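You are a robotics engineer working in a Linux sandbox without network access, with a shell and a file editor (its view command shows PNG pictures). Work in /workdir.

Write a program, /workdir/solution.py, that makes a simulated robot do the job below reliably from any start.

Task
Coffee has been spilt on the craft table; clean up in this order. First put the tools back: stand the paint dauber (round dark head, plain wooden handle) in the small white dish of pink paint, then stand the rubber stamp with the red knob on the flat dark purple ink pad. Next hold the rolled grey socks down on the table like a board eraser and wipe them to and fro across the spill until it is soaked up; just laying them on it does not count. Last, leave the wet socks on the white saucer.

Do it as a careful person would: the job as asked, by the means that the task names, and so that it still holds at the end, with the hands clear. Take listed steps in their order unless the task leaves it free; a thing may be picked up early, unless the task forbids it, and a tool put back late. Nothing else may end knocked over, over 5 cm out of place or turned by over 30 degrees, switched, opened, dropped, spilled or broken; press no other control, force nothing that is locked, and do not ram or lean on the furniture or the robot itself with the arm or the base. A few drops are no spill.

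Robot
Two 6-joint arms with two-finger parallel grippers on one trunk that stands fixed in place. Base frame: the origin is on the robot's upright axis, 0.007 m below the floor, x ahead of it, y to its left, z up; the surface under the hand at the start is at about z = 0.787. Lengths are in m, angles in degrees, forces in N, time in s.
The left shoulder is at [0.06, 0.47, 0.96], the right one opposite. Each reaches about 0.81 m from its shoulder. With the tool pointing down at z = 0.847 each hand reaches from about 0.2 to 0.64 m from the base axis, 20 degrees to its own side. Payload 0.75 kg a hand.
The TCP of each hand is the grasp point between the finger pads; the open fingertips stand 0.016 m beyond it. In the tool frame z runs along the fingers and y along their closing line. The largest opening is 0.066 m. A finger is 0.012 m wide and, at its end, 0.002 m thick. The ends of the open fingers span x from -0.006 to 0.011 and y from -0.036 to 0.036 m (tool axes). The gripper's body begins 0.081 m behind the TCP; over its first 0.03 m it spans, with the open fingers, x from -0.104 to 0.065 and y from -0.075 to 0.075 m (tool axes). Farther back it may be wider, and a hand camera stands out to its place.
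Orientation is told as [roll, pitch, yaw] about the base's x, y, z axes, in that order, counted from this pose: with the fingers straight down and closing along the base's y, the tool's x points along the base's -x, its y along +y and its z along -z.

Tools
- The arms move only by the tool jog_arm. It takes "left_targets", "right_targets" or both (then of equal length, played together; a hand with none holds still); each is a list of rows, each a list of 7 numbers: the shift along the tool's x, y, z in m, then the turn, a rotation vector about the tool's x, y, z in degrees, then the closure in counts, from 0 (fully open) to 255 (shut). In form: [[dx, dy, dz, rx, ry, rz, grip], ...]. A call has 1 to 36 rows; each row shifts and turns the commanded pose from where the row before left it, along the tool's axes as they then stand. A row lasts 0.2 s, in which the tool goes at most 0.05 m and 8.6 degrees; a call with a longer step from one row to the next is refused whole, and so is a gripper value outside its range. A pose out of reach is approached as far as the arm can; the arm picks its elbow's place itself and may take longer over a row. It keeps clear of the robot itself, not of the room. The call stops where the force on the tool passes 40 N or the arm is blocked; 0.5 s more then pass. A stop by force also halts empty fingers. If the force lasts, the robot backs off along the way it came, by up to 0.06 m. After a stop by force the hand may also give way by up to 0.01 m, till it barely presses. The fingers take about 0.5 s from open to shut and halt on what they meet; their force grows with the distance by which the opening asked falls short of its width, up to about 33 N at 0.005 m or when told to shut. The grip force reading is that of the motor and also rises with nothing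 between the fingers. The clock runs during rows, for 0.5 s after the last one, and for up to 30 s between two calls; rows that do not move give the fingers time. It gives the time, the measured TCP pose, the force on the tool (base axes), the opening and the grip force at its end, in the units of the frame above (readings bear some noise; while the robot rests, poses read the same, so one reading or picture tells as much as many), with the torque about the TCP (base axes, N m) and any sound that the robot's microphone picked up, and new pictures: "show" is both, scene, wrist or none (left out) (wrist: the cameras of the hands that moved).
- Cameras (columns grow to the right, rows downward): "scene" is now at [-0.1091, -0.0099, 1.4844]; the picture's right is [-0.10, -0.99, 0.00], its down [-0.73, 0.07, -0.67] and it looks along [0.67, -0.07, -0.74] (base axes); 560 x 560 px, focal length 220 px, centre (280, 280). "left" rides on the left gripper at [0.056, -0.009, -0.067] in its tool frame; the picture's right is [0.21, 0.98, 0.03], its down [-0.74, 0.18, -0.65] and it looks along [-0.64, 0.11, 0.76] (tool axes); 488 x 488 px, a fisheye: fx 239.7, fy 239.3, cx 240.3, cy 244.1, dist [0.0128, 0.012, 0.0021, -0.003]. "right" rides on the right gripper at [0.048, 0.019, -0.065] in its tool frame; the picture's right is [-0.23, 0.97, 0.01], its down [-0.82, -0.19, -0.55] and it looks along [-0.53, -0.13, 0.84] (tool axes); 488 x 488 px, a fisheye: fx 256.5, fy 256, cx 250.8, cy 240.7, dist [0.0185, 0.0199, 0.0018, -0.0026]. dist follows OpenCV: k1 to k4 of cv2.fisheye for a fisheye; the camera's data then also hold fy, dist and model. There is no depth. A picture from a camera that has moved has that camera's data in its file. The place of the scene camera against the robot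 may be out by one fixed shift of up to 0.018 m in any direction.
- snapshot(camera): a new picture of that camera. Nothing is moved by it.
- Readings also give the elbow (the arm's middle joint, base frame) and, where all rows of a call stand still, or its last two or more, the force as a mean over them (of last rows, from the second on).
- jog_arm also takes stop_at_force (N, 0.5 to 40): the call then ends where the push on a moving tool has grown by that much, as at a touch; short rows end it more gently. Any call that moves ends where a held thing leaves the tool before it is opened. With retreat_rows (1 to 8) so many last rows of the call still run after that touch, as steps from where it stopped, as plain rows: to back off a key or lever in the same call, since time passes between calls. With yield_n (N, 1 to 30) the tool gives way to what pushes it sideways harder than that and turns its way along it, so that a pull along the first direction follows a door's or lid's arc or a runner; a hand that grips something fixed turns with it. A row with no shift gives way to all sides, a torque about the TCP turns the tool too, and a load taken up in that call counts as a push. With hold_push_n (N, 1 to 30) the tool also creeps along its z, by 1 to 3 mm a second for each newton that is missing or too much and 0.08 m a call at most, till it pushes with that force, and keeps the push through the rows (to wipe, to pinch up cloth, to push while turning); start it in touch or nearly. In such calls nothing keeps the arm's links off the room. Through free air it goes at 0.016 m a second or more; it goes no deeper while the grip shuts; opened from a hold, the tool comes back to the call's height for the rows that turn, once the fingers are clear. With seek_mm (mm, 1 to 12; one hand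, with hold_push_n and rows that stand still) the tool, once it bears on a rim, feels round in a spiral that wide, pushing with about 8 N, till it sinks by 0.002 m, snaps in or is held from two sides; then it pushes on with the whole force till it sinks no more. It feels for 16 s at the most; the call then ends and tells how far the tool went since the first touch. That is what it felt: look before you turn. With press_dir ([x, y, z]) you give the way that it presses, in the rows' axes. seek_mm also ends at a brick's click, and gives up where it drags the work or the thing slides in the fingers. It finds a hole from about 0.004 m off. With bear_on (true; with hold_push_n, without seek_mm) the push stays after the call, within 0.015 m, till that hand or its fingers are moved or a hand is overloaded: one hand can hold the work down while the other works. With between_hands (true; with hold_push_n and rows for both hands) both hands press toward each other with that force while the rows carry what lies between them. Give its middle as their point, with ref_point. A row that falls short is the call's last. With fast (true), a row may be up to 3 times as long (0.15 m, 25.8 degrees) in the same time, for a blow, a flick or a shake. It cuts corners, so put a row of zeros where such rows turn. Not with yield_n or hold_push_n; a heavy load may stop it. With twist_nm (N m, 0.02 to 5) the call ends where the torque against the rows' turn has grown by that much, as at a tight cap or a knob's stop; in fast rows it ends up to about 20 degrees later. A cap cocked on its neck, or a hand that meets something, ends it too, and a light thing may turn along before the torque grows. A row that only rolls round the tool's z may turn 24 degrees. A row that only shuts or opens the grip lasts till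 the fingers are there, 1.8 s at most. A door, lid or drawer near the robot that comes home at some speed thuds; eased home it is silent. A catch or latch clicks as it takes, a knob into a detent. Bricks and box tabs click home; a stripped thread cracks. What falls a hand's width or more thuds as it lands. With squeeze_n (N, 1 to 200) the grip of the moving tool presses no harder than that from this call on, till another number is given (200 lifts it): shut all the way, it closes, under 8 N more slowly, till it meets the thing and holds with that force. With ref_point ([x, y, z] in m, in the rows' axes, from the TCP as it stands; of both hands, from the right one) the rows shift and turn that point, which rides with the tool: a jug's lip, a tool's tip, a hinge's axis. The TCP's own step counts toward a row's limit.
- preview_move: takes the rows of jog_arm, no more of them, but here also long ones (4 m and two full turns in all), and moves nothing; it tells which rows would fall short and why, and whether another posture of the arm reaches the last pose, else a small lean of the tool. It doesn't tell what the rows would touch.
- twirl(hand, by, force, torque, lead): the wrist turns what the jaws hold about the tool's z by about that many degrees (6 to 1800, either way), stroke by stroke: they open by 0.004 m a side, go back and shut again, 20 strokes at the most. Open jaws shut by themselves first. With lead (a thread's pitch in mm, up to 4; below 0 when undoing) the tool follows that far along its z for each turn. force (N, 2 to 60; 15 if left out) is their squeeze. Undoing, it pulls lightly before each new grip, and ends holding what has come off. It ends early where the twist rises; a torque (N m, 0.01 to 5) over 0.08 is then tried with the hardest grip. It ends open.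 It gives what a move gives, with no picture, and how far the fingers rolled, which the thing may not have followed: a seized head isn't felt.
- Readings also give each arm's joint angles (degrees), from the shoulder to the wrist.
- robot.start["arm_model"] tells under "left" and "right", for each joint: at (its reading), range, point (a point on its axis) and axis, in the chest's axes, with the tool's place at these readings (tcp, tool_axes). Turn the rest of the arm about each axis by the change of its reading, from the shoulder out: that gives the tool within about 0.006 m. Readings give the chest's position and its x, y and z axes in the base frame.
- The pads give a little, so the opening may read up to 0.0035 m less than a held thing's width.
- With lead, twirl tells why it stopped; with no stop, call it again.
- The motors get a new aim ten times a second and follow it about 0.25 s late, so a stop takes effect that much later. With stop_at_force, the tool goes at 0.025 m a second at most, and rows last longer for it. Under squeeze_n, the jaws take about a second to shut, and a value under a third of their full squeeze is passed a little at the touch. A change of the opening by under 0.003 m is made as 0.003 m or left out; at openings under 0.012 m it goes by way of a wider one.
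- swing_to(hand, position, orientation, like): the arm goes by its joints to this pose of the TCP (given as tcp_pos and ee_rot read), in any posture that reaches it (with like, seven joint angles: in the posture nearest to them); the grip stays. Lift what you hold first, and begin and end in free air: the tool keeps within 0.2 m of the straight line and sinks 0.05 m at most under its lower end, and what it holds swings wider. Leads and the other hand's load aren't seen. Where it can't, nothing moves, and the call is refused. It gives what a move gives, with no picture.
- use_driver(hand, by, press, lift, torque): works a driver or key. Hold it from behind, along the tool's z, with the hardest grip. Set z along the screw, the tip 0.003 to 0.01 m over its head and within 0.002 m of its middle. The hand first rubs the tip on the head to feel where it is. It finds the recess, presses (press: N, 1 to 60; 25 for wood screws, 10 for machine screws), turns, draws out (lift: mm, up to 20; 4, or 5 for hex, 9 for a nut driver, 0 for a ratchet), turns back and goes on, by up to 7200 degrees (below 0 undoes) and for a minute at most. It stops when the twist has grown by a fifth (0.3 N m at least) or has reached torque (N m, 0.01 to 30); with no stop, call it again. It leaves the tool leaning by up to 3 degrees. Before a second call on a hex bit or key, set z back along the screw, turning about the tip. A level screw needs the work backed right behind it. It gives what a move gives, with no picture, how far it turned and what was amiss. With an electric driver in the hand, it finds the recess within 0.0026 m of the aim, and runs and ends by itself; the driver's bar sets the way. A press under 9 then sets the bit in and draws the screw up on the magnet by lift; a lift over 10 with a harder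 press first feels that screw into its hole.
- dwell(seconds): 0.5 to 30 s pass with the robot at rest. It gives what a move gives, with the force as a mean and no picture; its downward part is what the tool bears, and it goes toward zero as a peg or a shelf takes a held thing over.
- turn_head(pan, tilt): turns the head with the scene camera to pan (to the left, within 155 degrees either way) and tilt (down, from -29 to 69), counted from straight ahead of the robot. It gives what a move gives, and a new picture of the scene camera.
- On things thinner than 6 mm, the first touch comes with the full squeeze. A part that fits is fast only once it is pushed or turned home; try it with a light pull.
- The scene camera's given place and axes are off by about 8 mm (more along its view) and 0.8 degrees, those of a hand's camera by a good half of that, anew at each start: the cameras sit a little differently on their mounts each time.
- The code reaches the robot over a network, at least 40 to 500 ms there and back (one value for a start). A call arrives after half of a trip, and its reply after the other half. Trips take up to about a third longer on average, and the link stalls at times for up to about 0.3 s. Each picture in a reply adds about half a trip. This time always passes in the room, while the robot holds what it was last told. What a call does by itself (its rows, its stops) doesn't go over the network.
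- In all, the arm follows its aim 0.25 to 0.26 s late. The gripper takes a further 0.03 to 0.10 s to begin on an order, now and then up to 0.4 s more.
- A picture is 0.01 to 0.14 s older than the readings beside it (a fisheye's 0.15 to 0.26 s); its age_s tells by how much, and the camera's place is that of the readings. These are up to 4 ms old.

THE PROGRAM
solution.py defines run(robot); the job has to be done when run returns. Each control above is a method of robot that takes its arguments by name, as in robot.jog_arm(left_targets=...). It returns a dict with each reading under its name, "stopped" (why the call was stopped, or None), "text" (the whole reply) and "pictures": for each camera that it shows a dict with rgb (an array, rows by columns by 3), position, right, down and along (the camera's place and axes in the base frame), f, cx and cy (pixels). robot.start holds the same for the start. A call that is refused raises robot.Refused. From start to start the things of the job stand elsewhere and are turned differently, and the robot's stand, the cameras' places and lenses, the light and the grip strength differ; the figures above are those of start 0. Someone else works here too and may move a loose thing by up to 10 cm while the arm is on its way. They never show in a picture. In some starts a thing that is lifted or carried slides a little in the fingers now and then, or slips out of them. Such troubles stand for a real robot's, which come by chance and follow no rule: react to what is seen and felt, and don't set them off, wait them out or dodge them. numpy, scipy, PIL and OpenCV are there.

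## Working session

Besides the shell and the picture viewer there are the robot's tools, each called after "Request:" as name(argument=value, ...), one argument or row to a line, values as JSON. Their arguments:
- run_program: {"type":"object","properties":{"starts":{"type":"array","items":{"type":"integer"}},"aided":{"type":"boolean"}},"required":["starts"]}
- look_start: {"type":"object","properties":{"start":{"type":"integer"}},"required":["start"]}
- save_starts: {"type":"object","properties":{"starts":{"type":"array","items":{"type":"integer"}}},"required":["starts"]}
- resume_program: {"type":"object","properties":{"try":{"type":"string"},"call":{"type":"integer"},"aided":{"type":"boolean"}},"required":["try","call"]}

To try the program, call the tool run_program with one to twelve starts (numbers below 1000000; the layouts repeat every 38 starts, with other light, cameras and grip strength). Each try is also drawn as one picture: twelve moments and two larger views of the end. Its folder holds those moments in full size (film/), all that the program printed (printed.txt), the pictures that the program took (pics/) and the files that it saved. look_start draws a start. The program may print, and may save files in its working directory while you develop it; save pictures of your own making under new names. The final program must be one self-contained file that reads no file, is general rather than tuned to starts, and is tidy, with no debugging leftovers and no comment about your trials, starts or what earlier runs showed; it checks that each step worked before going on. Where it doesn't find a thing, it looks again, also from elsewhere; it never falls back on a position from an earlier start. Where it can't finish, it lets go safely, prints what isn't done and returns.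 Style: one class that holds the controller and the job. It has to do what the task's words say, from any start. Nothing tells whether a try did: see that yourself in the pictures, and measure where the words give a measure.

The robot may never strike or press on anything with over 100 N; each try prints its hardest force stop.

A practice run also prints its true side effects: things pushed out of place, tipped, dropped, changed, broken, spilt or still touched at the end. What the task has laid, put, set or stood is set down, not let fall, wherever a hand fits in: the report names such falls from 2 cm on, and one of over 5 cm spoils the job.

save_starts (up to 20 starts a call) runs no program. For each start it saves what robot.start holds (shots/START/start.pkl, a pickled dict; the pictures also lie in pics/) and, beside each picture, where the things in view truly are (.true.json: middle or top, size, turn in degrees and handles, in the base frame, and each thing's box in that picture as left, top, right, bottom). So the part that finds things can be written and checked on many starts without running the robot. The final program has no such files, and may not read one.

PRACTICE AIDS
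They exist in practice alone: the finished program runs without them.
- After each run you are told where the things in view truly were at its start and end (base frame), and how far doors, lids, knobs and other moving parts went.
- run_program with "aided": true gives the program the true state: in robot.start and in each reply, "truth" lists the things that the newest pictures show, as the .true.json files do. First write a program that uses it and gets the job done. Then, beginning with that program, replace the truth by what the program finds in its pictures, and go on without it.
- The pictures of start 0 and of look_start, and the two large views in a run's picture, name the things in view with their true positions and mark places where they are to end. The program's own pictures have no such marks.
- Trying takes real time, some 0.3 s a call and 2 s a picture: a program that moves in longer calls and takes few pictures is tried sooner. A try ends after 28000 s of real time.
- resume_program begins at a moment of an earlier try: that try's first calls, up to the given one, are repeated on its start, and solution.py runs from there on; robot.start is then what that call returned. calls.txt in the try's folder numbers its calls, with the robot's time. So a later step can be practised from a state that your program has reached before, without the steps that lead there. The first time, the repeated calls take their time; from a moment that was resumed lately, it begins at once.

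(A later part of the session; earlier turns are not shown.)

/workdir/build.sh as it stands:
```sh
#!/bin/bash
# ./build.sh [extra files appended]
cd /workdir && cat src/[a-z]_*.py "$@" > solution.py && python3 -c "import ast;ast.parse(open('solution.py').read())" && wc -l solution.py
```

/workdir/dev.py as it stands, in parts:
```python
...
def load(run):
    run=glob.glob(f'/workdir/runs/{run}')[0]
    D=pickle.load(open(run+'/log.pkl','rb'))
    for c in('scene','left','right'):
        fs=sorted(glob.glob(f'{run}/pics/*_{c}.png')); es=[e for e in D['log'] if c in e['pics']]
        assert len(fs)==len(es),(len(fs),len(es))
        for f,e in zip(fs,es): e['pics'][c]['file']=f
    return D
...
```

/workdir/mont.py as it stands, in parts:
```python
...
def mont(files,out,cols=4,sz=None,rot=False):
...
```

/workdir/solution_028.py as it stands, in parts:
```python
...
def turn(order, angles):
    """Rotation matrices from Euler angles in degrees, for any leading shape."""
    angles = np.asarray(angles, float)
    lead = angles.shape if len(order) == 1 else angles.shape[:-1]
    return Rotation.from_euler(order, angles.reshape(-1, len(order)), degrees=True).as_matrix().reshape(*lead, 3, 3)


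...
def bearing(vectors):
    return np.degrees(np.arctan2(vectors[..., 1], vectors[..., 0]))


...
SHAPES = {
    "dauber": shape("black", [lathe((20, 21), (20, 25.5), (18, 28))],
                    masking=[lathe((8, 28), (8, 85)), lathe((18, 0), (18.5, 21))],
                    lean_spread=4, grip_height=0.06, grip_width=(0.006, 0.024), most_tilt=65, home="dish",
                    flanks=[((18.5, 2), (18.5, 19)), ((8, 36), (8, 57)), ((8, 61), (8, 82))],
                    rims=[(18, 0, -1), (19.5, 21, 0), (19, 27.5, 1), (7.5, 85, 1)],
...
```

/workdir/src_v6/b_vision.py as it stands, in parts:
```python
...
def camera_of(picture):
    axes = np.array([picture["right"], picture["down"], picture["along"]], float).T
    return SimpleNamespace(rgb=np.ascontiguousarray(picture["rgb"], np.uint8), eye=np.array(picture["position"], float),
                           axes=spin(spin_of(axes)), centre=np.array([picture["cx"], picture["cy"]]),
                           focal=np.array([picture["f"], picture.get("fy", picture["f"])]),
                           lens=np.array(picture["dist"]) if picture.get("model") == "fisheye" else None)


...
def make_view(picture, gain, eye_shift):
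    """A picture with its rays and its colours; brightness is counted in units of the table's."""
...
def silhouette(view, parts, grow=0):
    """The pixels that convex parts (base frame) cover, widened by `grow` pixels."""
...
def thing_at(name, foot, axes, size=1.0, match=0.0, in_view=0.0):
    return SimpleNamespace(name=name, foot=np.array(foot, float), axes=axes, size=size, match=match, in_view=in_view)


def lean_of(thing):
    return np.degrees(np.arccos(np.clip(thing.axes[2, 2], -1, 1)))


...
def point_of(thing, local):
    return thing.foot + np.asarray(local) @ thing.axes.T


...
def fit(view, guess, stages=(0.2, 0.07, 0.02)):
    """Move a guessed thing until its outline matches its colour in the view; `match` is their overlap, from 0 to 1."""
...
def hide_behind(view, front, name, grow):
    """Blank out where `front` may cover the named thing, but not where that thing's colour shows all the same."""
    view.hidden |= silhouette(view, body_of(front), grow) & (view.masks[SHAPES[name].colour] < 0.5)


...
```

```bash
cd /workdir && cat src/b_vision.py | sed -n 1,330p
```

```text
# ---------------------------------------------------------------- cameras

FISHEYE_RIM = 1.09
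FAIR_MATCH, GOOD_MATCH, SURE_MATCH, CLEAN_MATCH = 0.58, 0.7, 0.77, 0.9
SLACKS = np.linspace(-1, 1, 9)
OPEN_HALF = 0.033
# Corners of the +y finger, y counted from its pad: the two of its tip and the far ends of the edges that leave them.
FINGER = np.array([[-2.5, 0, 16], [7.4, 1.4, 16], [-19.9, 4.2, -40], [16.8, 16.4, -25]]) / 1000
FINGER_ROOT = np.array([[-6, 0, -5], [13, 0, -10], [-26, 5, -60], [22, 3, -60], [25, 30, -60], [0, 34, -60]]) / 1000


def white_balance(rgb):
    """Channel gains that make the large pale surfaces of a picture neutral."""
    pixels = cv2.blur(rgb, (5, 5))[::3, ::3].reshape(-1, 3).astype(float)
    tints = np.log(pixels[(pixels.min(1) > 70) & (pixels.max(1) < 245)])
    tints -= tints.mean(1, keepdims=True)
    cast = np.zeros(3)
    for width in (0.2, 0.12, 0.08):
        pale = tints[np.abs(tints - cast).max(1) < width]
        if len(pale) > 50:
            cast = np.median(pale, 0)
    return np.exp(-cast)


def camera_of(picture):
    axes = np.array([picture["right"], picture["down"], picture["along"]], float).T
    return SimpleNamespace(rgb=np.ascontiguousarray(picture["rgb"], np.uint8), eye=np.array(picture["position"], float),
                           axes=spin(spin_of(axes)), centre=np.array([picture["cx"], picture["cy"]]),
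                           focal=np.array([picture["f"], picture.get("fy", picture["f"])]),
                           lens=np.array(picture["dist"]) if picture.get("model") == "fisheye" else None)


def lens_stretch(view, angle):
    return np.polyval([*view.lens[::-1], 1], np.minimum(angle, 1.3) ** 2)


def project(view, points):
    local = (points - view.eye) @ view.axes
    if view.lens is None:
        flat = local[..., :2] / np.maximum(local[..., 2:], 0.01)
    else:
        angle = np.arctan2(length(local[..., :2]), local[..., 2])
        flat = unit(local[..., :2]) * (angle * lens_stretch(view, angle))[..., None]
    return flat * view.focal + view.centre


def pixel_rays(view):
    flat = (np.moveaxis(np.indices(view.rgb.shape[:2])[::-1], 0, -1) - view.centre) / view.focal
    if view.lens is None:
        return unit(at_height(flat, 1.0)) @ view.axes.T
    angle = radius = length(flat)
    for _ in range(5):
        angle = radius / lens_stretch(view, angle)
    return at_height(unit(flat) * np.sin(angle)[..., None], np.cos(angle)) @ view.axes.T


def meet_level(view, rays, z):
    return view.eye + rays * ((z - view.eye[2]) / np.minimum(rays[..., 2:], -0.02))


def in_zone(points):
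    return ((points[..., :2] > ZONE_LOW) & (points[..., :2] < ZONE_HIGH)).all(-1)


def sample(image, pixels):
    return ndimage.map_coordinates(image.astype(np.float32), [pixels[..., 1], pixels[..., 0]], order=1)


def mount_error(picture, tcp, tool):
    """Where a hand camera truly sits against its stated place (tool axes), from the edges of its open fingers."""
    view = camera_of(picture)
    view.eye, view.axes = tool.T @ (view.eye - tcp), tool.T @ view.axes
    brightness = cv2.GaussianBlur(view.rgb, (0, 0), 1).max(2) / 100
    edges = ((FINGER[0], FINGER[2], (0, -1, 0), 16), (FINGER[1], FINGER[3], (0.7, 0.7, 0), 16),
             (FINGER[0], FINGER[1] * (1, 0, 1), (0, -1, 0), 4))
    points = np.vstack([np.linspace(a, b, 2 * n + 1)[1::2] for a, b, _, n in edges]) + (0, OPEN_HALF, 0)
    outward = np.vstack([[normal] * n for _, _, normal, n in edges])
    points, outward = (np.vstack([v, v * (1, -1, 1)]) for v in (points, outward))
    best = np.zeros(3)
    for count, step, width in ((9, 0.002, 0.0016), (3, 0.001, 0.001), (3, 0.0004, 0.0006)):
        trials = best + step * (np.indices([2 * count + 1] * 3).reshape(3, -1).T - count)
        outside, inside = (sample(brightness, project(view, points + side * outward - trials[:, None]))
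                           for side in (width, -width))
        contrast = np.tanh(outside - inside).mean(1)
        best = trials[contrast.argmax()]
    return best, contrast.max()


def make_view(picture, gain, eye_shift):
    """A picture with its rays and its colours; brightness is counted in units of the table's."""
    view = camera_of(picture)
    view.eye = view.eye + eye_shift
    view.rays = pixel_rays(view)
    view.hidden = (view.rays @ view.axes[:, 2] < np.cos(FISHEYE_RIM)) & (view.lens is not None)
    rgb = cv2.GaussianBlur(view.rgb.astype(np.float32), (0, 0), 0.4 if view.lens is None else 0.9)
    hue, sat, value = cv2.split(cv2.cvtColor((rgb * gain / 255).astype(np.float32), cv2.COLOR_RGB2HSV))
    view.hue, view.sat = wrap(hue), sat * ramp(rgb.min(2), 252, 235)
    wood = (view.hue > 22) & (view.hue < 50) & (view.sat > 0.25) & (view.sat < 0.56) & (value > 0.2)
    wood &= in_zone(meet_level(view, view.rays, ROUGH_TABLE_Z))
    view.wood_hue, view.wood_sat, level = 34, 0.43, 0.7
    if wood.sum() > 200:
        view.wood_hue, view.wood_sat, level = np.median(view.hue[wood]), np.median(view.sat[wood]), np.percentile(value[wood], 60)
    view.value, view.glare = value / level, ramp(rgb.max(2), 235, 247)
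    view.masks = colour_masks(view)
    view.bare = np.minimum(view.masks["wood"] + view.masks["coffee"], 1)
    return view


def colour_masks(view, pixels=..., slack=0):
    """How much each pixel has each colour, from 0 to 1; a slack from -1 to 1 narrows or widens the things' colours."""
    hue, sat, value = view.hue[pixels], view.sat[pixels], view.value[pixels]
    glaring_wood = view.glare[pixels] * ramp(hue, 17, 23) * ramp(hue, 90, 80) * ramp(sat, 0.13, 0.18) * ramp(sat, 0.6, 0.5)
    brown, pale = ramp(hue, 2, 7) * ramp(hue, 52, 46), ramp(sat, 0.28, 0.17) * (1 - glaring_wood)
    wood = brown * ramp(hue, 17, 23) * ramp(np.abs(sat - view.wood_sat), 0.16, 0.1) * ramp(value, 0.35, 0.45)
    tinged = ramp(sat - 0.12 * np.abs(slack), 0.28, 0.17) * ramp(value, 0.55, 0.4)
    darkness = value * (1 + sat) - 0.1 * slack
    if view.lens is None:
        black = ramp(darkness, 0.92, 0.62)
    else:
        black = ramp(darkness, 0.72, 0.52) * ramp(value * (sat - 0.25), 0.06, 0.02)
    return {
        "black": black,
        "red": ramp(hue - 7 * slack, 13, 9) * ramp(hue, -19, -14) * ramp(sat, 0.4, 0.52) * ramp(value, 0.08, 0.16),
        "pink": ramp(hue - 6 * slack, -2, -10) * ramp(hue, -65, -55) * ramp(sat, 0.22, 0.38) * ramp(value, 0.3, 0.45),
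        "purple": ramp(hue, -60, -75) * ramp(hue, -122, -114) * ramp(sat + 0.08 * slack, 0.3, 0.42) * ramp(value, 0.08, 0.16),
        "grey": np.maximum(pale, tinged) * ramp(value, 0.1, 0.2) * ramp(value - 0.33 * np.minimum(slack, 0.4), 1.05, 0.95),
        "white": pale * ramp(value + 0.25 * slack, 0.7, 0.9),
        "dark": ramp(value * (0.6 + sat), 0.55, 0.4),
        "tan": ramp(hue, -50, -40) * ramp(hue, 80, 68) * ramp(sat, 0.13, 0.21) * ramp(sat, 0.8, 0.72) * ramp(value, 0.3, 0.42),
        "coffee": brown * ramp(sat - view.wood_sat + 0.006 * (view.wood_hue - hue), 0.1, 0.18) * ramp(value, 0.2, 0.3),
        "wood": np.maximum(wood, glaring_wood),
    }


# ---------------------------------------------------------------- finding things

def outline(eye, part):
    """The outline of a convex part on a plane at unit distance from the eye, and that plane's axes."""
    ahead = unit(part.mean(0) - eye)
    frame = np.linalg.svd(ahead[None])[2][[1, 2, 0]]
    frame[2] = ahead
    flat = flatten(unit(part - eye), frame)
    return flat[cv2.convexHull(flat.astype(np.float32), returnPoints=False)[:, 0]], frame


def flatten(rays, frame):
    local = rays @ frame.T
    return local[:, :2] / np.maximum(local[:, 2:], 0.05)


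def angle_outside(eye, part, rays):
    """By how much each ray misses a convex part; negative where it hits."""
    corners, frame = outline(eye, part)
    normals = unit((np.roll(corners, -1, 0) - corners)[:, ::-1] * (1, -1))
    return (flatten(rays, frame) @ normals.T - (normals * corners).sum(1)).max(1)


def silhouette(view, parts, grow=0):
    """The pixels that convex parts (base frame) cover, widened by `grow` pixels."""
    image = np.zeros(view.hidden.shape, np.uint8)
    for part in parts:
        corners, frame = outline(view.eye, part)
        border = np.linspace(corners, np.roll(corners, -1, 0), 8, endpoint=False, axis=1).reshape(-1, 2)
        pixels = project(view, view.eye + at_height(border, 1.0) @ frame)
        cv2.fillPoly(image, [np.round(pixels).astype(np.int32)], 1)
    return cv2.dilate(image, cv2.getStructuringElement(cv2.MORPH_ELLIPSE, (2 * grow + 1,) * 2)) > 0


def thing_at(name, foot, axes, size=1.0, match=0.0, in_view=0.0):
    return SimpleNamespace(name=name, foot=np.array(foot, float), axes=axes, size=size, match=match, in_view=in_view)


def lean_of(thing):
    return np.degrees(np.arccos(np.clip(thing.axes[2, 2], -1, 1)))


def has_fallen(thing):
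    return lean_of(thing) > 25


def stands_on(thing, level):
    """Whether a thing is upright on the table at this height, or on something flat that lies there."""
    return lean_of(thing) < 17 and -0.025 < thing.foot[2] - level < 0.04


def point_of(thing, local):
    return thing.foot + np.asarray(local) @ thing.axes.T


def body_of(thing):
    return [point_of(thing, part * thing.size) for part in SHAPES[thing.name].body]


def colour_gap(form, eye, rays):
    """Angle from each ray to the visible coloured region of a shape, all in the shape's own frame."""
    gap = np.min([angle_outside(eye, part, rays) for part in form.coloured], 0)
    for part in form.masking:
        if (part[:, 2].mean() - form.centre[2]) * (eye[2] - form.centre[2]) > 0:
            gap = np.maximum(gap, -angle_outside(eye, part, rays))
    if form.window is not None:
        gap = np.maximum(gap, angle_outside(eye, form.window, rays))
    return gap


def fit(view, guess, stages=(0.2, 0.07, 0.02)):
    """Move a guessed thing until its outline matches its colour in the view; `match` is their overlap, from 0 to 1."""
    form = SHAPES[guess.name]
    lean_spread = 8 if has_fallen(guess) else form.lean_spread
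    height_spread, *turn_spread = (0.0005, 0.3, 0.3, 60) if view.lens is None else (0.012, lean_spread, lean_spread, 7)
    start = point_of(guess, form.centre)
    pixel = 1 / view.focal[0]
    spread = np.array([0.1, 0.1, height_spread, *np.radians(turn_spread), form.size_spread, 0.5 * pixel])

    def unpack(x):
        x = x * spread
        return start + x[:3], spin([x[3], x[4], 0]) @ spin(x[5] * UP) @ guess.axes, np.exp(x[6]), x[7]

    def gaps(x, rays):
        centre, axes, size, swell = unpack(x)
        return colour_gap(form, (view.eye - centre) @ axes / size + form.centre, rays @ axes) - swell

    def surroundings(x, count):
        """Some of the rays about the thing, with its colour taken as widely as suits the outline best."""
        towards = unpack(x)[0] - view.eye
        radius = np.arctan(form.extent / length(towards))
        rows, columns = np.nonzero(view.rays @ unit(towards) > np.cos(1.5 * radius + 2 * pixel))
        keep = np.random.default_rng(0).permutation(len(rows))[:count]
        index = rows[keep], columns[keep]
        rays, clear = view.rays[index], ~view.hidden[index]
        gap, shades = gaps(x, rays), colour_masks(view, index, SLACKS[:, None])[form.colour]
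        inside, seen = gap < 0, (shades > 0.5) & (gap < 0.3 * radius + pixel)
        overlaps = (inside & seen & clear).sum(1) / np.maximum(((inside | seen) & clear).sum(1), 0.25 * inside.sum() + 1)
        best = np.argmax(overlaps - 0.02 * np.abs(SLACKS))
        return SimpleNamespace(rays=rays, clear=clear, gap=gap, radius=radius, seen=shades[best], match=overlaps[best],
                               in_view=(inside & clear).sum() / max(inside.sum(), 1))

    x = np.zeros(len(spread))
    for softness in stages:
        patch = surroundings(x, int(150 / softness))
        soft = max(softness * patch.radius, 0.6 * pixel)
        near = patch.clear & (np.abs(patch.gap) < 3 * soft)
        if near.sum() < 12:
            return thing_at(guess.name, guess.foot, guess.axes)
        rays, seen, weight = patch.rays[near], patch.seen[near], 25 / np.sqrt(near.sum())
        x = least_squares(lambda x: np.r_[weight * (0.5 - 0.5 * np.tanh(gaps(x, rays) / soft) - seen), x], x,
                          x_scale="jac", ftol=2e-3, max_nfev=12).x
    centre, axes, size, _ = unpack(x)
    patch = surroundings(x, 4000)
    return thing_at(guess.name, centre - axes @ form.centre * size, axes, size, patch.match, patch.in_view)


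def from_above(view, image, z):
    """An image laid onto the table's grid at height z; zero where the camera does not see."""
    return sample(image * ~view.hidden, project(view, at_height(CELLS, z)))


def likely_places(view, form, level, allowed):
    """Places at height `level` with a patch of about this shape's colour and size, the likeliest first."""
    patches = from_above(view, view.masks[form.colour], level + form.centre[2])
    width = 0.55 * form.extent / CELL
    response = ndimage.gaussian_filter(patches, width) - ndimage.gaussian_filter(patches, 1.8 * width)
    peaks = allowed & (response > 0.04) & (response == ndimage.maximum_filter(response, int(3 * width)))
    response *= 0.05 + ndimage.gaussian_filter(from_above(view, view.bare, level), 3 * width) ** 2
    return list(at_height(CELLS[peaks], level)[np.argsort(-response[peaks])[:12 if view.lens is None else 6]])


def bare_around(view, thing):
    """How much of the ring around a thing is bare or wet table."""
    form = SHAPES[thing.name]
    centre = point_of(thing, form.centre)
    off_centre = length(view.rays - unit(centre - view.eye)) * length(centre - view.eye) / form.extent
    ring = (off_centre > 1.2) & (off_centre < 1.9) & ~view.hidden
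    return view.bare[ring].mean() if ring.any() else 0.0


def merit(view, thing):
    """Of look-alikes, the one that fits best, stands free and is in easy reach is most likely the job's."""
    remoteness = ramp(length((thing.foot[:2] - WORK_MIDDLE) / WORK_HALF_SIZE), 0.8, 1.6)
    return thing.match + 0.3 * bare_around(view, thing) + 0.2 * thing.in_view - 0.3 * remoteness


def find(view, name, level, allowed, expected=None):
    """The best match for a thing that rests at height `level` on one of the allowed cells, or None."""
    form = SHAPES[name]
    turns = turn("z", [0] if form.is_round else range(0, 360, 180 if expected else 45))
    turns = turns @ expected.axes if expected else turns
    guesses = [[thing_at(name, place, axes) for axes in turns] for place in likely_places(view, form, level, allowed)]
    found = [fit(view, expected)] if expected else []
    for group in guesses:
        rough = sorted((fit(view, guess, stages=(0.2,)) for guess in group), key=lambda thing: -thing.match)
        found += [fit(view, thing) for thing in rough[:3] if thing.match > 0.5]
    return max((thing for thing in found if thing.match > FAIR_MATCH), key=lambda thing: merit(view, thing), default=None)


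def edge_colours(view):
    """A picture's colours on a scale on which a shadow's edge counts little."""
    colours = np.log(cv2.GaussianBlur(view.rgb.astype(np.float32), (0, 0), 1) + 15)
    return colours - 0.85 * colours.mean(2, keepdims=True)


def flank_curves(eye, flanks, feet, axes):
    """Points along both sides of a round tool, for each foot and axis; a flank joins two (radius, height) pairs in mm."""
    radii, heights = np.array([np.linspace(*flank, 5).T for flank in flanks]).swapaxes(0, 1)[..., None] / 1000
    aside = unit(np.cross(axes, eye - feet))
    return np.hstack([feet + heights * axes + side * radii * aside for side in (1, -1)])


def rim_curves(eye, rims, feet, axes):
    """Points on the near arcs of rims (radius, height, facing), or on the far arc of an end that faces the eye."""
    radii, heights, facing = np.array(rims).T[..., None, None] / 1000
    aside = unit(np.cross(axes, eye - feet))
    faces_eye = facing * (((eye - feet) * axes).sum(-1, keepdims=True) - heights) > 0
    arc = np.linspace(-1, 1, 5)[:, None] + np.pi * faces_eye
    return feet + heights * axes + radii * (np.cos(arc) * np.cross(aside, axes) + np.sin(arc) * aside)


def edge_match(view, colours, form, feet, axes, width):
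    """From 0 to 1 for each foot and axis: how well a tool's outline lies on edges and its bands have their colours."""
    def index(pixels):
        return tuple(np.clip(np.round(pixels).astype(int), 0, len(colours) - 1).T[::-1])

    pose = feet[:, None, None], axes[:, None, None]
    pixels = project(view, np.hstack([flank_curves(view.eye, form.flanks, *pose), rim_curves(view.eye, form.rims, *pose)]))
    across = width * unit(np.gradient(pixels, axis=2))[..., ::-1] * (1, -1)
    one, other = index(pixels + across), index(pixels - across)
    clear, change = ~(view.hidden[one] | view.hidden[other]), length(colours[one] - colours[other])
    match = np.where(clear, change ** 2 / (change ** 2 + 0.035 ** 2), 0.55).mean((0, 1))
    for colour, bands in form.bands.items():
        on_band = index(project(view, rim_curves(view.eye, bands, *pose)))
```

```bash
cd /workdir && ./build.sh debug_tail.py && cat tr.py
```

```text
1564 solution.py
import sys,re,pickle,glob
# tr.py run from to [name]: compact trace with the true pose of a thing
run=glob.glob('/workdir/runs/'+sys.argv[1])[0]; a,b=int(sys.argv[2]),int(sys.argv[3]); D=pickle.load(open(run+'/log.pkl','rb'))
TN={'d':'paint dauber','s':'rubber stamp','k':'rolled socks'}; n=TN.get(sys.argv[4]) if len(sys.argv)>4 else None; brief=len(sys.argv)>5
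i=0; last=None
for l in open(run+'/trace.txt'):
    m=re.search(r'(?:#|!! )(\d+)',l); i=int(m[1]) if m else i
    if not a<=i<=b or re.match(r' {3,}xx',l) or 'set_grip' in l or '1.05' in l or l.strip().startswith('wet') and n!=TN['k']: continue
    l=re.sub(r'play \[.*?\] bias \[.*?\] |RuntimeError|\(the readings.*| truetilt \d+','',l.strip()); l=re.sub(r'(\d\d+|[1-9])\.\d{3}',r'\1',l); l=re.sub(r' +',' ',l).replace('[ ','[').replace('0.','.').replace(':there',':')
    ch=''
    if n and n in D['log'][i]['truth']:
        t=D['log'][i]['truth'][n]; cur=f" T{t['centre']} {t['tilt']}".replace('0.','.').replace(',','')
        if cur!=last: ch=last=cur
    if brief and ' miss ' in l and not ch: continue
    print(l[:150]+ch)
```

Request:
run_program(
  starts=[999],
  aided=true,
)

```text
start 999: the program ran to its end; ended at 271 s after 130 calls; force stops 0; side effects: none; picture: runs/029_start999/film.png
truly, at the start (base frame, m): paint dauber middle [0.48, -0.084, 0.818], turned 101.0 degrees; dish of pink paint middle [0.548, 0.104, 0.788], turned 128.0 degrees; rubber stamp middle [0.543, -0.001, 0.811], turned -39.0 degrees; ink pad middle [0.498, 0.262, 0.783], turned 95.0 degrees; rolled socks middle [0.429, -0.324, 0.8], turned 7.0 degrees; saucer middle [0.35, 0.23, 0.785], turned -80.0 degrees; label maker z key middle [0.512, -0.219, 0.814], slid to -0.0 (shut 0.0, open 0.003); label maker a key middle [0.529, -0.203, 0.814], slid to -0.0 (shut 0.0, open 0.003); label maker clear button middle [0.5, -0.258, 0.814], slid to -0.0 (shut 0.0, open 0.003); label maker x key middle [0.518, -0.236, 0.814], slid to -0.0 (shut 0.0, open 0.003); label maker q key middle [0.546, -0.188, 0.814], slid to -0.0 (shut 0.0, open 0.003); label maker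 s key middle [0.535, -0.22, 0.814], slid to -0.0 (shut 0.0, open 0.003); label maker c key middle [0.524, -0.253, 0.814], slid to -0.0 (shut 0.0, open 0.003); label maker w key middle [0.552, -0.205, 0.814], slid to -0.0 (shut 0.0, open 0.003); label maker d key middle [0.541, -0.237, 0.814], slid to -0.0 (shut 0.0, open 0.003); label maker e key middle [0.557, -0.222, 0.814], slid to -0.0 (shut 0.0, open 0.003)
truly, at the end (base frame, m): paint dauber middle [0.546, 0.104, 0.823], turned 161.0 degrees; dish of pink paint middle [0.548, 0.104, 0.788], turned 128.0 degrees; rubber stamp middle [0.503, 0.263, 0.827], turned 10.0 degrees; ink pad middle [0.498, 0.262, 0.783], turned 95.0 degrees; rolled socks middle [0.349, 0.228, 0.812], turned 56.0 degrees; saucer middle [0.351, 0.229, 0.785], turned -80.0 degrees; yarn ball middle [0.516, -0.549, 0.81], turned 22.0 degrees; gift card middle [0.339, -0.658, 0.776], turned -96.0 degrees; label maker print button middle [0.526, -0.333, 0.814], slid to -0.0 (shut 0.0, open 0.003); label maker m key middle [0.547, -0.321, 0.814], slid to -0.0 (shut 0.0, open 0.003); badge blank with its print middle [0.567, 0.505, 0.778], turned 98.0 degrees; label maker l key middle [0.576, -0.34, 0.814], slid to -0.0 (shut 0.0, open 0.003); label maker k key middle [0.57, -0.323, 0.814], slid to -0.0 (shut 0.0, open 0.003); plywood door sign middle [0.427, 0.719, 0.781], turned -94.0 degrees; label maker p key middle [0.599, -0.341, 0.814], slid to -0.0 (shut 0.0, open 0.003); knitting mill yarn guide middle [0.644, -0.67, 0.957], slid to 0.0 (shut 0.0, open 0.014)
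truly, parts that move: label maker z key slides from 0 (shut) to 3 (open) mm: -0 at the start, -0 to -0 on the way, -0 at the end; label maker a key slides from 0 (shut) to 3 (open) mm: -0 at the start, -0 to -0 on the way, -0 at the end; label maker clear button slides from 0 (shut) to 3 (open) mm: -0 at the start, -0 to -0 on the way, -0 at the end; label maker x key slides from 0 (shut) to 3 (open) mm: -0 at the start, -0 to -0 on the way, -0 at the end; label maker q key slides from 0 (shut) to 3 (open) mm: -0 at the start, -0 to -0 on the way, -0 at the end; label maker s key slides from 0 (shut) to 3 (open) mm: -0 at the start, -0 to -0 on the way, -0 at the end; label maker c key slides from 0 (shut) to 3 (open) mm: -0 at the start, -0 to -0 on the way, -0 at the end; label maker w key slides from 0 (shut) to 3 (open) mm: -0 at the start, -0 to -0 on the way, -0 at the end
Done.
```

```bash
cd /workdir && python tr.py 029_start999 26 52 s b | cut -c1-190; cat runs/028_start999/pics/041_left.json; cat runs/028_start999/pics/000_left.json; ls runs/029_start999/pics | grep left.png | tr '\n' ' '; ls t5*.py; sed -n 1,40p t54.py
```

```text
#26 l to [.517 .101 .908 9 46] miss [1.1 1.1 -.9] F22 op .066 T[.543 -.001 .811] 0
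#26 sight_again = <dauber [.554 .104 .782] m.94 v1.00 lean 6 yaw 4 err [8. -. 3.]>
#26 sight_again = <dish [.548 .101 .78 ] m.99 v.61 lean 4 yaw -7 err [. -3. 5.]>
#26 t63.7 > survey
#28 scene dau:.94 sta:.93 soc:.98 dis:.98 pad:.96 sau:.99
#28 t68.3 > pick stamp
#28 plan_pick = (left [.544 -.005 .823 -28.08 35. ])
#29 scene dau:hidden sta:hidden soc:.97 dis:hidden pad:.98 sau:.99
#29 sight = <stamp [.533 .001 .777] m.99 v1.00 lean 6 yaw 13 err [-1. 2. 2.]>
#30 sight_again = <stamp [.534 . .777] m.99 v1.00 lean 6 yaw 13 err [-9. 1. 2.]>
#31 sight_again = <stamp [.536 .001 .775] m.99 v1.00 lean 5 yaw 13 err [-7. 2. .]>
#33 l to [.546 -.001 .863 -28.08 35. ] miss [. .1 -6.6] F10 op .0248 T[.543 -.002 .843] 2
#33 held <stamp [.536 . .807] m.00 v.00 lean 5 yaw 15 err [-7. 2. -.]> tilt 39 [.035 -.003 .036]
#33 t83.1 > deliver
#34 l to [.546 -.001 .904 -28.08 35. ] miss [1.6 -.4 1.6] F9 op .0248 T[.545 -.003 .893] 2
#35 l to [.489 .264 .883 21 39] miss [-1.6 -.9 3.2] F14 op .0248 T[.484 .26 .871] 4
#35 scene dau:.93 soc:.98 dis:.98 pad:hidden sau:.99
#35 held <stamp [.483 .258 .836] m.00 v.00 lean 3 yaw 63 err [-1. -2. 3.]> tilt 38 [.035 -.002 .035]
#35 sight = <pad [.501 .26 .778] m1.00 v.71 lean 3 yaw -79 err [3. -2. 3.]>
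#36 t92.7 > lower_to_touch left [.505 .265 .842 21 37] T[.5 .264 .861] 3
#37 l to [.505 .265 .872 21 37] miss [-.3 .6 1.1] F15 op .0248 T[.502 .262 .859] 3
#38 l to [.505 .265 .868 21 37] miss [.5 -. -. ] F5 op .0248 T[.502 .262 .854] 3
#39 l to [.505 .265 .864 21 37] miss [-.1 .7 -.2] F4 op .0248 T[.502 .262 .85] 3
#40 l to [.505 .265 .86 21 37] miss [-.3 .2 .4] F7 op .0248 T[.501 .262 .846] 3
#41 l to [.505 .265 .856 21 37] miss [-.5 .4 .8] F8 op .0248 T[.501 .262 .842] 3
#42 l to [.505 .265 .852 21 37] miss [-.4 -. -.2] F6 op .0248 T[.501 .262 .838] 3
#43 l to [.505 .265 .848 21 37] miss [-. -.1 1.2] F7 op .0248 T[.502 .262 .835] 3
#44 l to [.505 .265 .844 21 37] miss [.4 .4 .9] F7 op .0248 T[.502 .262 .831] 2
#45 l to [.505 .265 .84 21 37] miss [.8 .3 1.9] F8 op .0248 T[.502 .262 .828] 2
#46 l to [.505 .265 .836 21 37] miss [1.7 .6 5.4] F11 op .0248 T[.503 .262 .827] 2
#47 t103.4 > let_go
#49 l to [.474 .253 .911 21 37] miss [3.3 .7 2.9] F15 op .066 T[.503 .263 .827] 1
#49 sight_again = <stamp [.501 .259 .792] m.97 v1.00 lean 5 yaw 0 err [-2. -4. 1.]>
#49 sight_again = <pad [.5 .259 .777] m.99 v.66 lean 4 yaw -80 err [2. -3. 2.]>
#49 t107.4 > survey
#51 scene dau:.94 sta:.84 soc:.97 dis:.98 pad:.95 sau:.99
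#51 t11.8 > pick socks
#51 plan_pick = (right [.436 -.315 .808 94 15. ])
#52 scene dau:.94 sta:.86 soc:.98 dis:.98 pad:.95 sau:.99
#52 sight = <socks [.435 -.327 .777] m.97 v1.00 lean 0 yaw 94 err [6. -3. 2.]>
{"position": [0.475, 0.3467, 0.9043], "right": [0.9506, 0.294, -0.0985], "down": [0.1467, -0.1464, 0.9783], "along": [0.2733, -0.9445, -0.1824], "f": 275.5, "cx": 241.8, "cy": 239.6, "fy": 275.0, "dist": [-0.0276, 0.0088, 0.0037, -0.0027], "model": "fisheye", "age_s": 0.219}{"position": [0.2719, 0.139, 1.1061], "right": [-0.204, 0.9773, 0.0572], "down": [0.762, 0.1218, 0.6359], "along": [0.6146, 0.1734, -0.7696], "f": 275.5, "cx": 241.8, "cy": 239.6, "fy": 275.0, "dist": [-0.0276, 0.0088, 0.0037, -0.0027], "model": "fisheye", "age_s": 0.217}000_left.png 008_left.png 009_left.png 010_left.png 013_left.png 015_left.png 031_left.png 035_left.png 036_left.png 037_left.png 040_left.png 042_left.png 058_left.png 111_left.png 112_left.png 113_left.png 135_left.png 147_left.png t5.py
t50.py
t51.py
t52.py
t53.py
t54.py
import pickle,numpy as np,glob,re,sys
for run in sorted(glob.glob('runs/0*_start*')):
    if int(run[5:8])<int(sys.argv[1]) or run[5:8]=='023': continue
    try: D=pickle.load(open(run+'/log.pkl','rb')); T=open(run+'/trace.txt').read().split('\n')
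    except Exception: continue
    on=False; ops=[]
    for l in T:
        if '> pick' in l: on='dauber' in l; ops=[]; held=None
        if on and 'plan_pick =' in l: plan=l.split('=')[1].replace(']',' ').split(); 
        if on and ' held <' in l and held is None: held=l[l.rindex('tilt'):]
        m=re.search(r'#(\d+) ([lr]) to .* op (\S+)',l)
        if on and m and float(m[3])<0.05: ops.append((float(m[3])*1000,D['log'][int(m[1])]['r'][{'l':'left','r':'right'}[m[2]]+'_finger_force'],D['log'][int(m[1])]['truth']['paint dauber']['tilt']))
        if on and '> let_go' in l and ops:
            print(run[5:],plan[0][1],held,' '.join('%.1f/%.0f/%d'%o for o in ops[:4]+ops[-1:])); ops=[]
```

```bash
cd /workdir && cat > t60.py <<'E'
import json,pickle,cv2,numpy as np,sys
import importlib.util
spec=importlib.util.spec_from_file_location('S',sys.argv[1] if len(sys.argv)>1 else 'solution_028.py'); S=importlib.util.module_from_spec(spec); spec.loader.exec_module(S)
from mont import mont
np.set_printoptions(precision=3,suppress=True)
D=pickle.load(open('runs/029_start999/log.pkl','rb'))
def pic(f):
    p=json.load(open(f+'.json')); p['rgb']=cv2.imread(f+'.png')[...,::-1].copy(); return p
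r='runs/028_start999/pics/'
p0=pic(r+'000_left'); r0=D['log'][0]['r']
tcp0=np.array(r0['left_tcp_pos']); tool0=S.turn('xyz',r0['left_ee_rot'])@S.DOWN
c0=S.camera_of(p0); eye=tool0.T@(c0.eye-tcp0); ax=tool0.T@c0.axes
def view(n,op):
    p=pic(r+n); c=S.camera_of(p); tool=c.axes@ax.T; tcp=c.eye-tool@eye
    v=S.make_view(p,D['gains']['left'],tool@D['mounts']['left'])
    finger=np.vstack([S.FINGER,S.FINGER_ROOT])+(0,op/2,0)
    v.hidden|=S.silhouette(v,[tcp+finger*(1,s,1)@tool.T for s in (1,-1)],2)
    return v,tcp,tool
ims=[]
for n,op in (('041_left',.025),('057_left',.066)):
    v,tcp,tool=view(n,op)
    print(n,tcp,S.bearing(tool[:,1])-90,np.degrees(np.arccos(-tool[2,2])))
    g=S.thing_at('stamp',tcp-0.05*S.UP if op<.05 else [.5,.243,.79],np.eye(3)); st=S.fit(v,g); print('stamp',st.foot,st.match,S.lean_of(st))
    S.hide_behind(v,st,'pad',5)
    for dy in (-.02,-.01,0,.01,.02):
        t=S.fit(v,S.thing_at('pad',[.498,.262+dy,.777],S.turn('z',95)))
        print(dy,t.foot,round(t.match,3),round(t.in_view,2),round(t.size,3),round(S.lean_of(t),1),round(S.bearing(t.axes[:,0])))
    im=v.rgb[...,::-1].copy(); im[v.hidden]//=2
    m=S.silhouette(v,[S.point_of(t,S.SHAPES['pad'].coloured[0]*t.size)]).astype('uint8')
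    cv2.drawContours(im,cv2.findContours(m,0,1)[0],-1,(0,255,0),1); ims.append(im)
mont(ims,'v/a.png',2)
E
python t60.py; sed -n 330,410p src/b_vision.py
```

```text
041_left [0.493 0.268 0.887] -83.46059159686203 40.406488311535085
stamp [0.491 0.273 0.838] 0.960559796437659 1.3834552566189178
-0.02 [0.491 0.259 0.778] 0.997 0.67 1.0 1.2 99
-0.01 [0.492 0.25  0.778] 0.995 0.65 1.0 1.5 98
0 [0.492 0.249 0.778] 0.995 0.59 1.0 1.4 98
0.01 [0.492 0.249 0.778] 0.998 0.62 1.0 1.6 98
0.02 [0.491 0.257 0.778] 1.0 0.66 1.0 1.3 98
057_left [0.49  0.276 0.913] -83.33199845643472 39.74039746347688
stamp [0.487 0.248 0.795] 0.9072039072039072 5.007526865401163
-0.02 [0.491 0.244 0.778] 0.994 0.47 1.0 1.2 98
-0.01 [0.491 0.244 0.778] 0.998 0.51 1.0 1.0 99
0 [0.491 0.244 0.778] 0.998 0.48 1.0 0.6 99
0.01 [0.489 0.257 0.778] 0.998 0.5 1.0 1.1 98
0.02 [0.489 0.259 0.778] 1.0 0.54 1.0 1.0 98
        on_band = index(project(view, rim_curves(view.eye, bands, *pose)))
        match *= 0.4 + 0.6 * np.where(view.hidden[on_band], 0.7, view.masks[colour][on_band]).mean((0, 1))
    return match * ramp(np.abs((unit(feet - view.eye) * axes).sum(-1)), 1.15, 0.9), clear.mean((0, 1))


def trace_fallen(view, name, guess, spread):
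    """Fit a fallen tool to the edges in a view by evolving trials about a guess: its centre, its lean and its yaw."""
    form, colours, random = SHAPES[name], edge_colours(view), np.random.default_rng(0)
    trials = guess + spread * random.uniform(-1, 1, (12000, 5))
    for blur in np.geomspace(0.005, 0.0004, 16):
        frames = turn("yz", trials[:, 3:])
        feet = trials[:, :3] - frames @ form.centre
        width = 1.6 + 0.6 * blur * view.focal[0] / length(guess[:3] - view.eye)
        match, in_view = edge_match(view, colours, form, feet, frames[..., 2], width)
        match -= ramp(trials[:, 3], 105, 200) + 0.05 * ramp(trials[:, 3], 92, 70)
        order = np.argsort(100 * (trials[:, 2] - guess[2]) ** 2 - match)
        base, one, other = trials[order[random.integers(0, 50, (3, 1000))]]
        trials = base + random.uniform(0, 1, (1000, 1)) ** 2 * (one - other)
        trials += blur * random.normal(size=trials.shape) * (0.4, 0.4, 0.3, 700, 700)
    best = order[0]
    return thing_at(name, feet[best], frames[best], 1.0, match[best], in_view[best])


def find_any_way_up(view, name, level, allowed, expected=None):
    """As `find`, in a hand's view, but a tool that is not as expected is also tried lying and propped up."""
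    if expected and has_fallen(expected):
        still_lying = refit(view, expected)
        return still_lying if still_lying.match > SURE_MATCH else find_any_way_up(view, name, level, allowed)
    standing = find(view, name, level, allowed, expected)
    standing = standing if standing and stands_on(standing, level) else None
    if name not in TOOLS or standing and standing.match > (GOOD_MATCH if expected else 0.83):
        return standing
    places = likely_places(view, SHAPES[name], level + 0.027 - SHAPES[name].centre[2], allowed)
    found = [trace_fallen(view, name, np.r_[place[:2], level + 0.022, 80, 0], (0.025, 0.025, 0.008, 28, 180)) for place in places]
    found = [thing for thing in found if has_fallen(thing)] + ([standing] if standing else [])
    return max((thing for thing in found if thing.match > SURE_MATCH), key=lambda thing: thing.match, default=None)


def refit(view, thing):
    if has_fallen(thing):
        guess = np.r_[point_of(thing, SHAPES[thing.name].centre), lean_of(thing), bearing(thing.axes[:, 2])]
        return trace_fallen(view, thing.name, guess, (0.015, 0.015, 0.01, 10, 15))
    return fit(view, thing)


def hide_behind(view, front, name, grow):
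    """Blank out where `front` may cover the named thing, but not where that thing's colour shows all the same."""
    view.hidden |= silhouette(view, body_of(front), grow) & (view.masks[SHAPES[name].colour] < 0.5)


def hide_before_table(view):
    """Blank out what shows between the robot and the table's front edge."""
    lit_wood = from_above(view, view.masks["wood"] * (view.value > 0.7), ROUGH_TABLE_Z)
    top = ndimage.binary_opening(lit_wood > 0.5, iterations=2)
    if top.any():
        behind_edge = np.maximum.accumulate(footprint(CELLS[top]))
        view.hidden |= lookup(behind_edge, meet_level(view, view.rays, ROUGH_TABLE_Z)) < 0.5


def around(point, radius):
    return length(CELLS - point[:2]) < radius


def footprint(part):
    """The cells of the table under a convex part."""
    cells = np.zeros(CELLS.shape[:2], np.uint8)
    corners = np.round((part[:, :2] - ZONE_LOW) / CELL).astype(np.int32)[:, ::-1].copy()
    return cv2.fillConvexPoly(cells, cv2.convexHull(corners), 1) > 0


def distance_from(cells):
    return ndimage.distance_transform_edt(~cells) * CELL if cells.any() else np.ones(cells.shape)


def signed_distance(cells):
    return distance_from(cells) - distance_from(~cells)


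def largest_patch(cells):
    labels, count = ndimage.label(cells)
    return labels == 1 + np.bincount(labels.ravel())[1:].argmax() if count else cells
```

View /workdir/v/a.png

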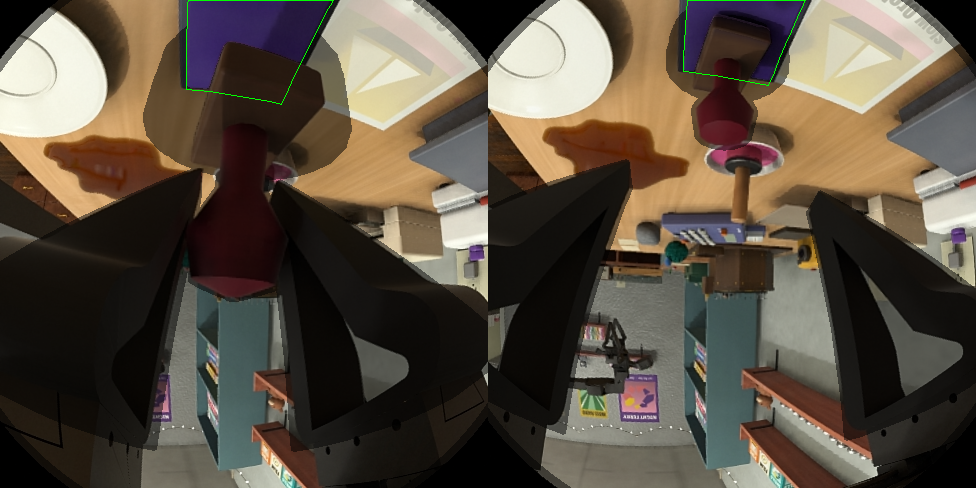

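```bash
cd /workdir && for p in 0.03 0.02 0.012; do sed "s/spread = np.array(\[0.1, 0.1, height_spread/spread = np.array([$p, $p, height_spread/" solution_028.py > /tmp/s_$p.py; echo == $p; python t60.py /tmp/s_$p.py; done; ls t*.py | tr '\n' ' '; grep -l "sight = <pad\|'pad'" t*.py
```

```text
== 0.03
041_left [0.493 0.268 0.887] -83.46059159686203 40.406488311535085
stamp [0.491 0.272 0.838] 0.9677002583979328 2.1771117588657907
-0.02 [0.492 0.248 0.778] 1.0 0.61 1.001 1.5 98
-0.01 [0.492 0.25  0.778] 0.998 0.62 1.0 1.1 98
0 [0.491 0.258 0.778] 0.995 0.68 1.0 1.1 98
0.01 [0.49  0.263 0.778] 0.996 0.71 1.0 0.9 98
0.02 [0.489 0.267 0.778] 0.985 0.74 1.0 1.5 98
057_left [0.49  0.276 0.913] -83.33199845643472 39.74039746347688
stamp [0.487 0.247 0.795] 0.9064994298745724 5.142709220304046
-0.02 [0.491 0.244 0.778] 0.996 0.48 1.001 0.7 98
-0.01 [0.49  0.249 0.778] 1.0 0.52 1.0 1.1 98
0 [0.489 0.258 0.778] 0.996 0.55 1.0 1.0 98
0.01 [0.489 0.258 0.778] 0.996 0.52 1.0 0.8 98
0.02 [0.489 0.258 0.778] 0.992 0.54 0.999 0.8 98
== 0.02
041_left [0.493 0.268 0.887] -83.46059159686203 40.406488311535085
stamp [0.491 0.272 0.838] 0.9626168224299065 1.4030747832702173
-0.02 [0.492 0.249 0.778] 0.994 0.63 1.0 1.3 98
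-0.01 [0.492 0.248 0.778] 1.0 0.6 1.0 1.5 98
0 [0.49  0.259 0.778] 0.997 0.66 1.0 1.2 98
0.01 [0.49  0.261 0.778] 0.998 0.67 1.0 1.3 98
0.02 [0.491 0.259 0.778] 0.998 0.68 0.999 1.4 98
057_left [0.49  0.276 0.913] -83.33199845643472 39.74039746347688
stamp [0.487 0.248 0.795] 0.9090909090909091 5.011735883501392
-0.02 [0.491 0.246 0.778] 0.996 0.49 1.001 0.4 98
-0.01 [0.49  0.25  0.778] 1.0 0.48 1.0 1.0 98
0 [0.489 0.26  0.778] 0.996 0.54 1.0 0.7 99
0.01 [0.489 0.258 0.778] 0.996 0.55 0.999 0.9 98
0.02 [0.488 0.26  0.779] 0.996 0.54 0.999 0.7 99
== 0.012
041_left [0.493 0.268 0.887] -83.46059159686203 40.406488311535085
stamp [0.491 0.273 0.838] 0.9680111265646731 1.3612755006373944
-0.02 [0.492 0.249 0.778] 1.0 0.61 1.002 1.2 98
-0.01 [0.492 0.25  0.778] 1.0 0.63 1.0 1.4 98
0 [0.491 0.258 0.778] 0.989 0.69 1.0 1.1 99
0.01 [0.49  0.259 0.778] 0.997 0.69 0.998 1.3 98
0.02 [0.49  0.26  0.779] 0.997 0.66 0.996 1.6 98
057_left [0.49  0.276 0.913] -83.33199845643472 39.74039746347688
stamp [0.487 0.247 0.795] 0.9088729016786571 4.954103645341938
-0.02 [0.491 0.243 0.777] 1.0 0.46 1.001 0.7 98
-0.01 [0.49  0.25  0.778] 1.0 0.49 1.001 0.8 98
0 [0.489 0.259 0.778] 1.0 0.55 1.0 1.1 98
0.01 [0.488 0.26  0.778] 0.994 0.53 0.998 0.9 99
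0.02 [0.488 0.26  0.779] 0.998 0.53 0.996 1.0 98
t1.py t10.py t11.py t12.py t13.py t14.py t15.py t16.py t17.py t18.py t19.py t2.py t20.py t21.py t22.py t23.py t24.py t25.py t26.py t27.py t28.py t29.py t3.py t30.py t31.py t32.py t33.py t34.py t35.py t36.py t37.py t38.py t39.py t4.py t40.py t41.py t5.py t50.py t51.py t52.py t53.py t54.py t6.py t60.py t7.py t8.py t9.py tr.py t1.py
t15.py
t16.py
t24.py
t3.py
t33.py
t36.py
t6.py
t60.py
```

```bash
cd /workdir && cat t36.py; echo ------; ls *.py | grep -v '^t[0-9]' | tr '\n' ' '; grep -h "sight = <pad" runs/02[0-9]*/trace.txt runs/01[5-9]*/trace.txt | sed 's/.*m\([01]\.[0-9]*\) v\([01]\.[0-9]*\).*err \(\[.*\]\).*/\2\3/' | tr -s ' ' | tr '\n' ' '
```

```text
from dev import *
import re
seen={}
for run in sorted(glob.glob('runs/01[2-9]*')):
    s=int(run.split('start')[1])
    try: D=pickle.load(open(run+'/log.pkl','rb'))
    except Exception: continue
    full=[x for x in D['maps'] if len(x)>2]
    if not full: continue
    m=max(full,key=lambda m:m[1].sum())
    seen[s%38]=(run,m)
ims=[]
for k in sorted(seen):
    run,m=seen[k]
    d={n:distance_from(footprint(np.vstack(body_of(t))))[m[2]] for n,t in m[5].items() if n in('saucer','dish','pad')}
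    print(k,run,m[2].sum(),{n:(round(v.min()*1000),int((v<0.02).sum())) for n,v in d.items()})
    im=map_pic(m); cv2.putText(im,f'{k} {run[5:]}',(5,45),0,1.6,(255,255,255),3); ims.append(im)
mont(ims,'v/a.png',7,220)
------
base.py colstat.py debug_tail.py dev.py dump.py e1.py e2.py ed.py ends.py exp1.py exp2.py exp3.py exp4.py exp5.py fing.py jumps.py meas.py mont.py motion.py share.py solution.py solution_024.py solution_028.py summ.py tr.py 0.72[ 2. -4. 1.] 0.88[ 2. -4. 2.] 0.64[-1. 5. -1.] 0.79[3. 4. 4.] 0.68[ 2. -3. 3.] 0.73[1. 0. 2.] 0.97[ 3. -5. -1.] 0.98[ 7. -5. 1.] 0.84[-4. -0. 7.] 0.74[3. 5. 3.] 0.87[1. 4. 4.] 0.85[-7. 8. -2.] 0.91[ 2. -2. 3.] 0.91[-4. 4. 1.] 0.70[-3. 5. 3.] 0.73[ 3. 3. -3.] 0.84[0. 4. 5.] 0.90[ 4. -15. -6.] 0.92[ 0. -4. -3.] 0.60[ 0. -1. 3.] 0.74[-3. 7. -0.] 0.84[ 3. -3. 0.] 0.58[-2. 5. 4.] 0.84[ 7. 10. -1.] 0.84[-2. 7. 2.] 0.70[ 0. 5. -2.] 0.85[ 3. -3. 5.] 0.59[2. 8. 3.] 0.80[-1. -2. 1.] 0.88[ 4. 10. -5.] 0.87[ 5. 10. -0.] 0.71[ 3. -2. 3.] 0.63[ 0. -3. 4.] 0.82[1. 5. 3.] 0.66[2. 1. 1.] 0.88[ 2. -13. -6.] 0.73[-1. 4. -0.] 0.80[-2. -3. -1.] 0.76[-3. 7. 0.] 0.68[ 3. 3. -2.] 0.78[-1. 5. -1.] 0.63[-1. 4. 3.] 0.62[ -1. -13. -1.] 0.93[ 8. -6. 8.] 0.82[-5. -8. 0.] 0.77[ 0. 5. -2.] 0.80[ 4. -1. 1.] 0.82[ 0. -3. -1.] 0.94[-2. 8. 2.] 0.70[0. 7. 5.] 0.78[ 2. -2. 3.] 0.67[ 1. 3. -2.] 0.86[ 1. -1. 4.] 0.60[-2. -7. -1.] 0.80[ 2. -4. 1.] 0.70[ 1. 5. -2.] 0.84[-0. -3. -0.] 0.87[-1. 7. 3.] 0.82[-3. 0. 7.] 
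```

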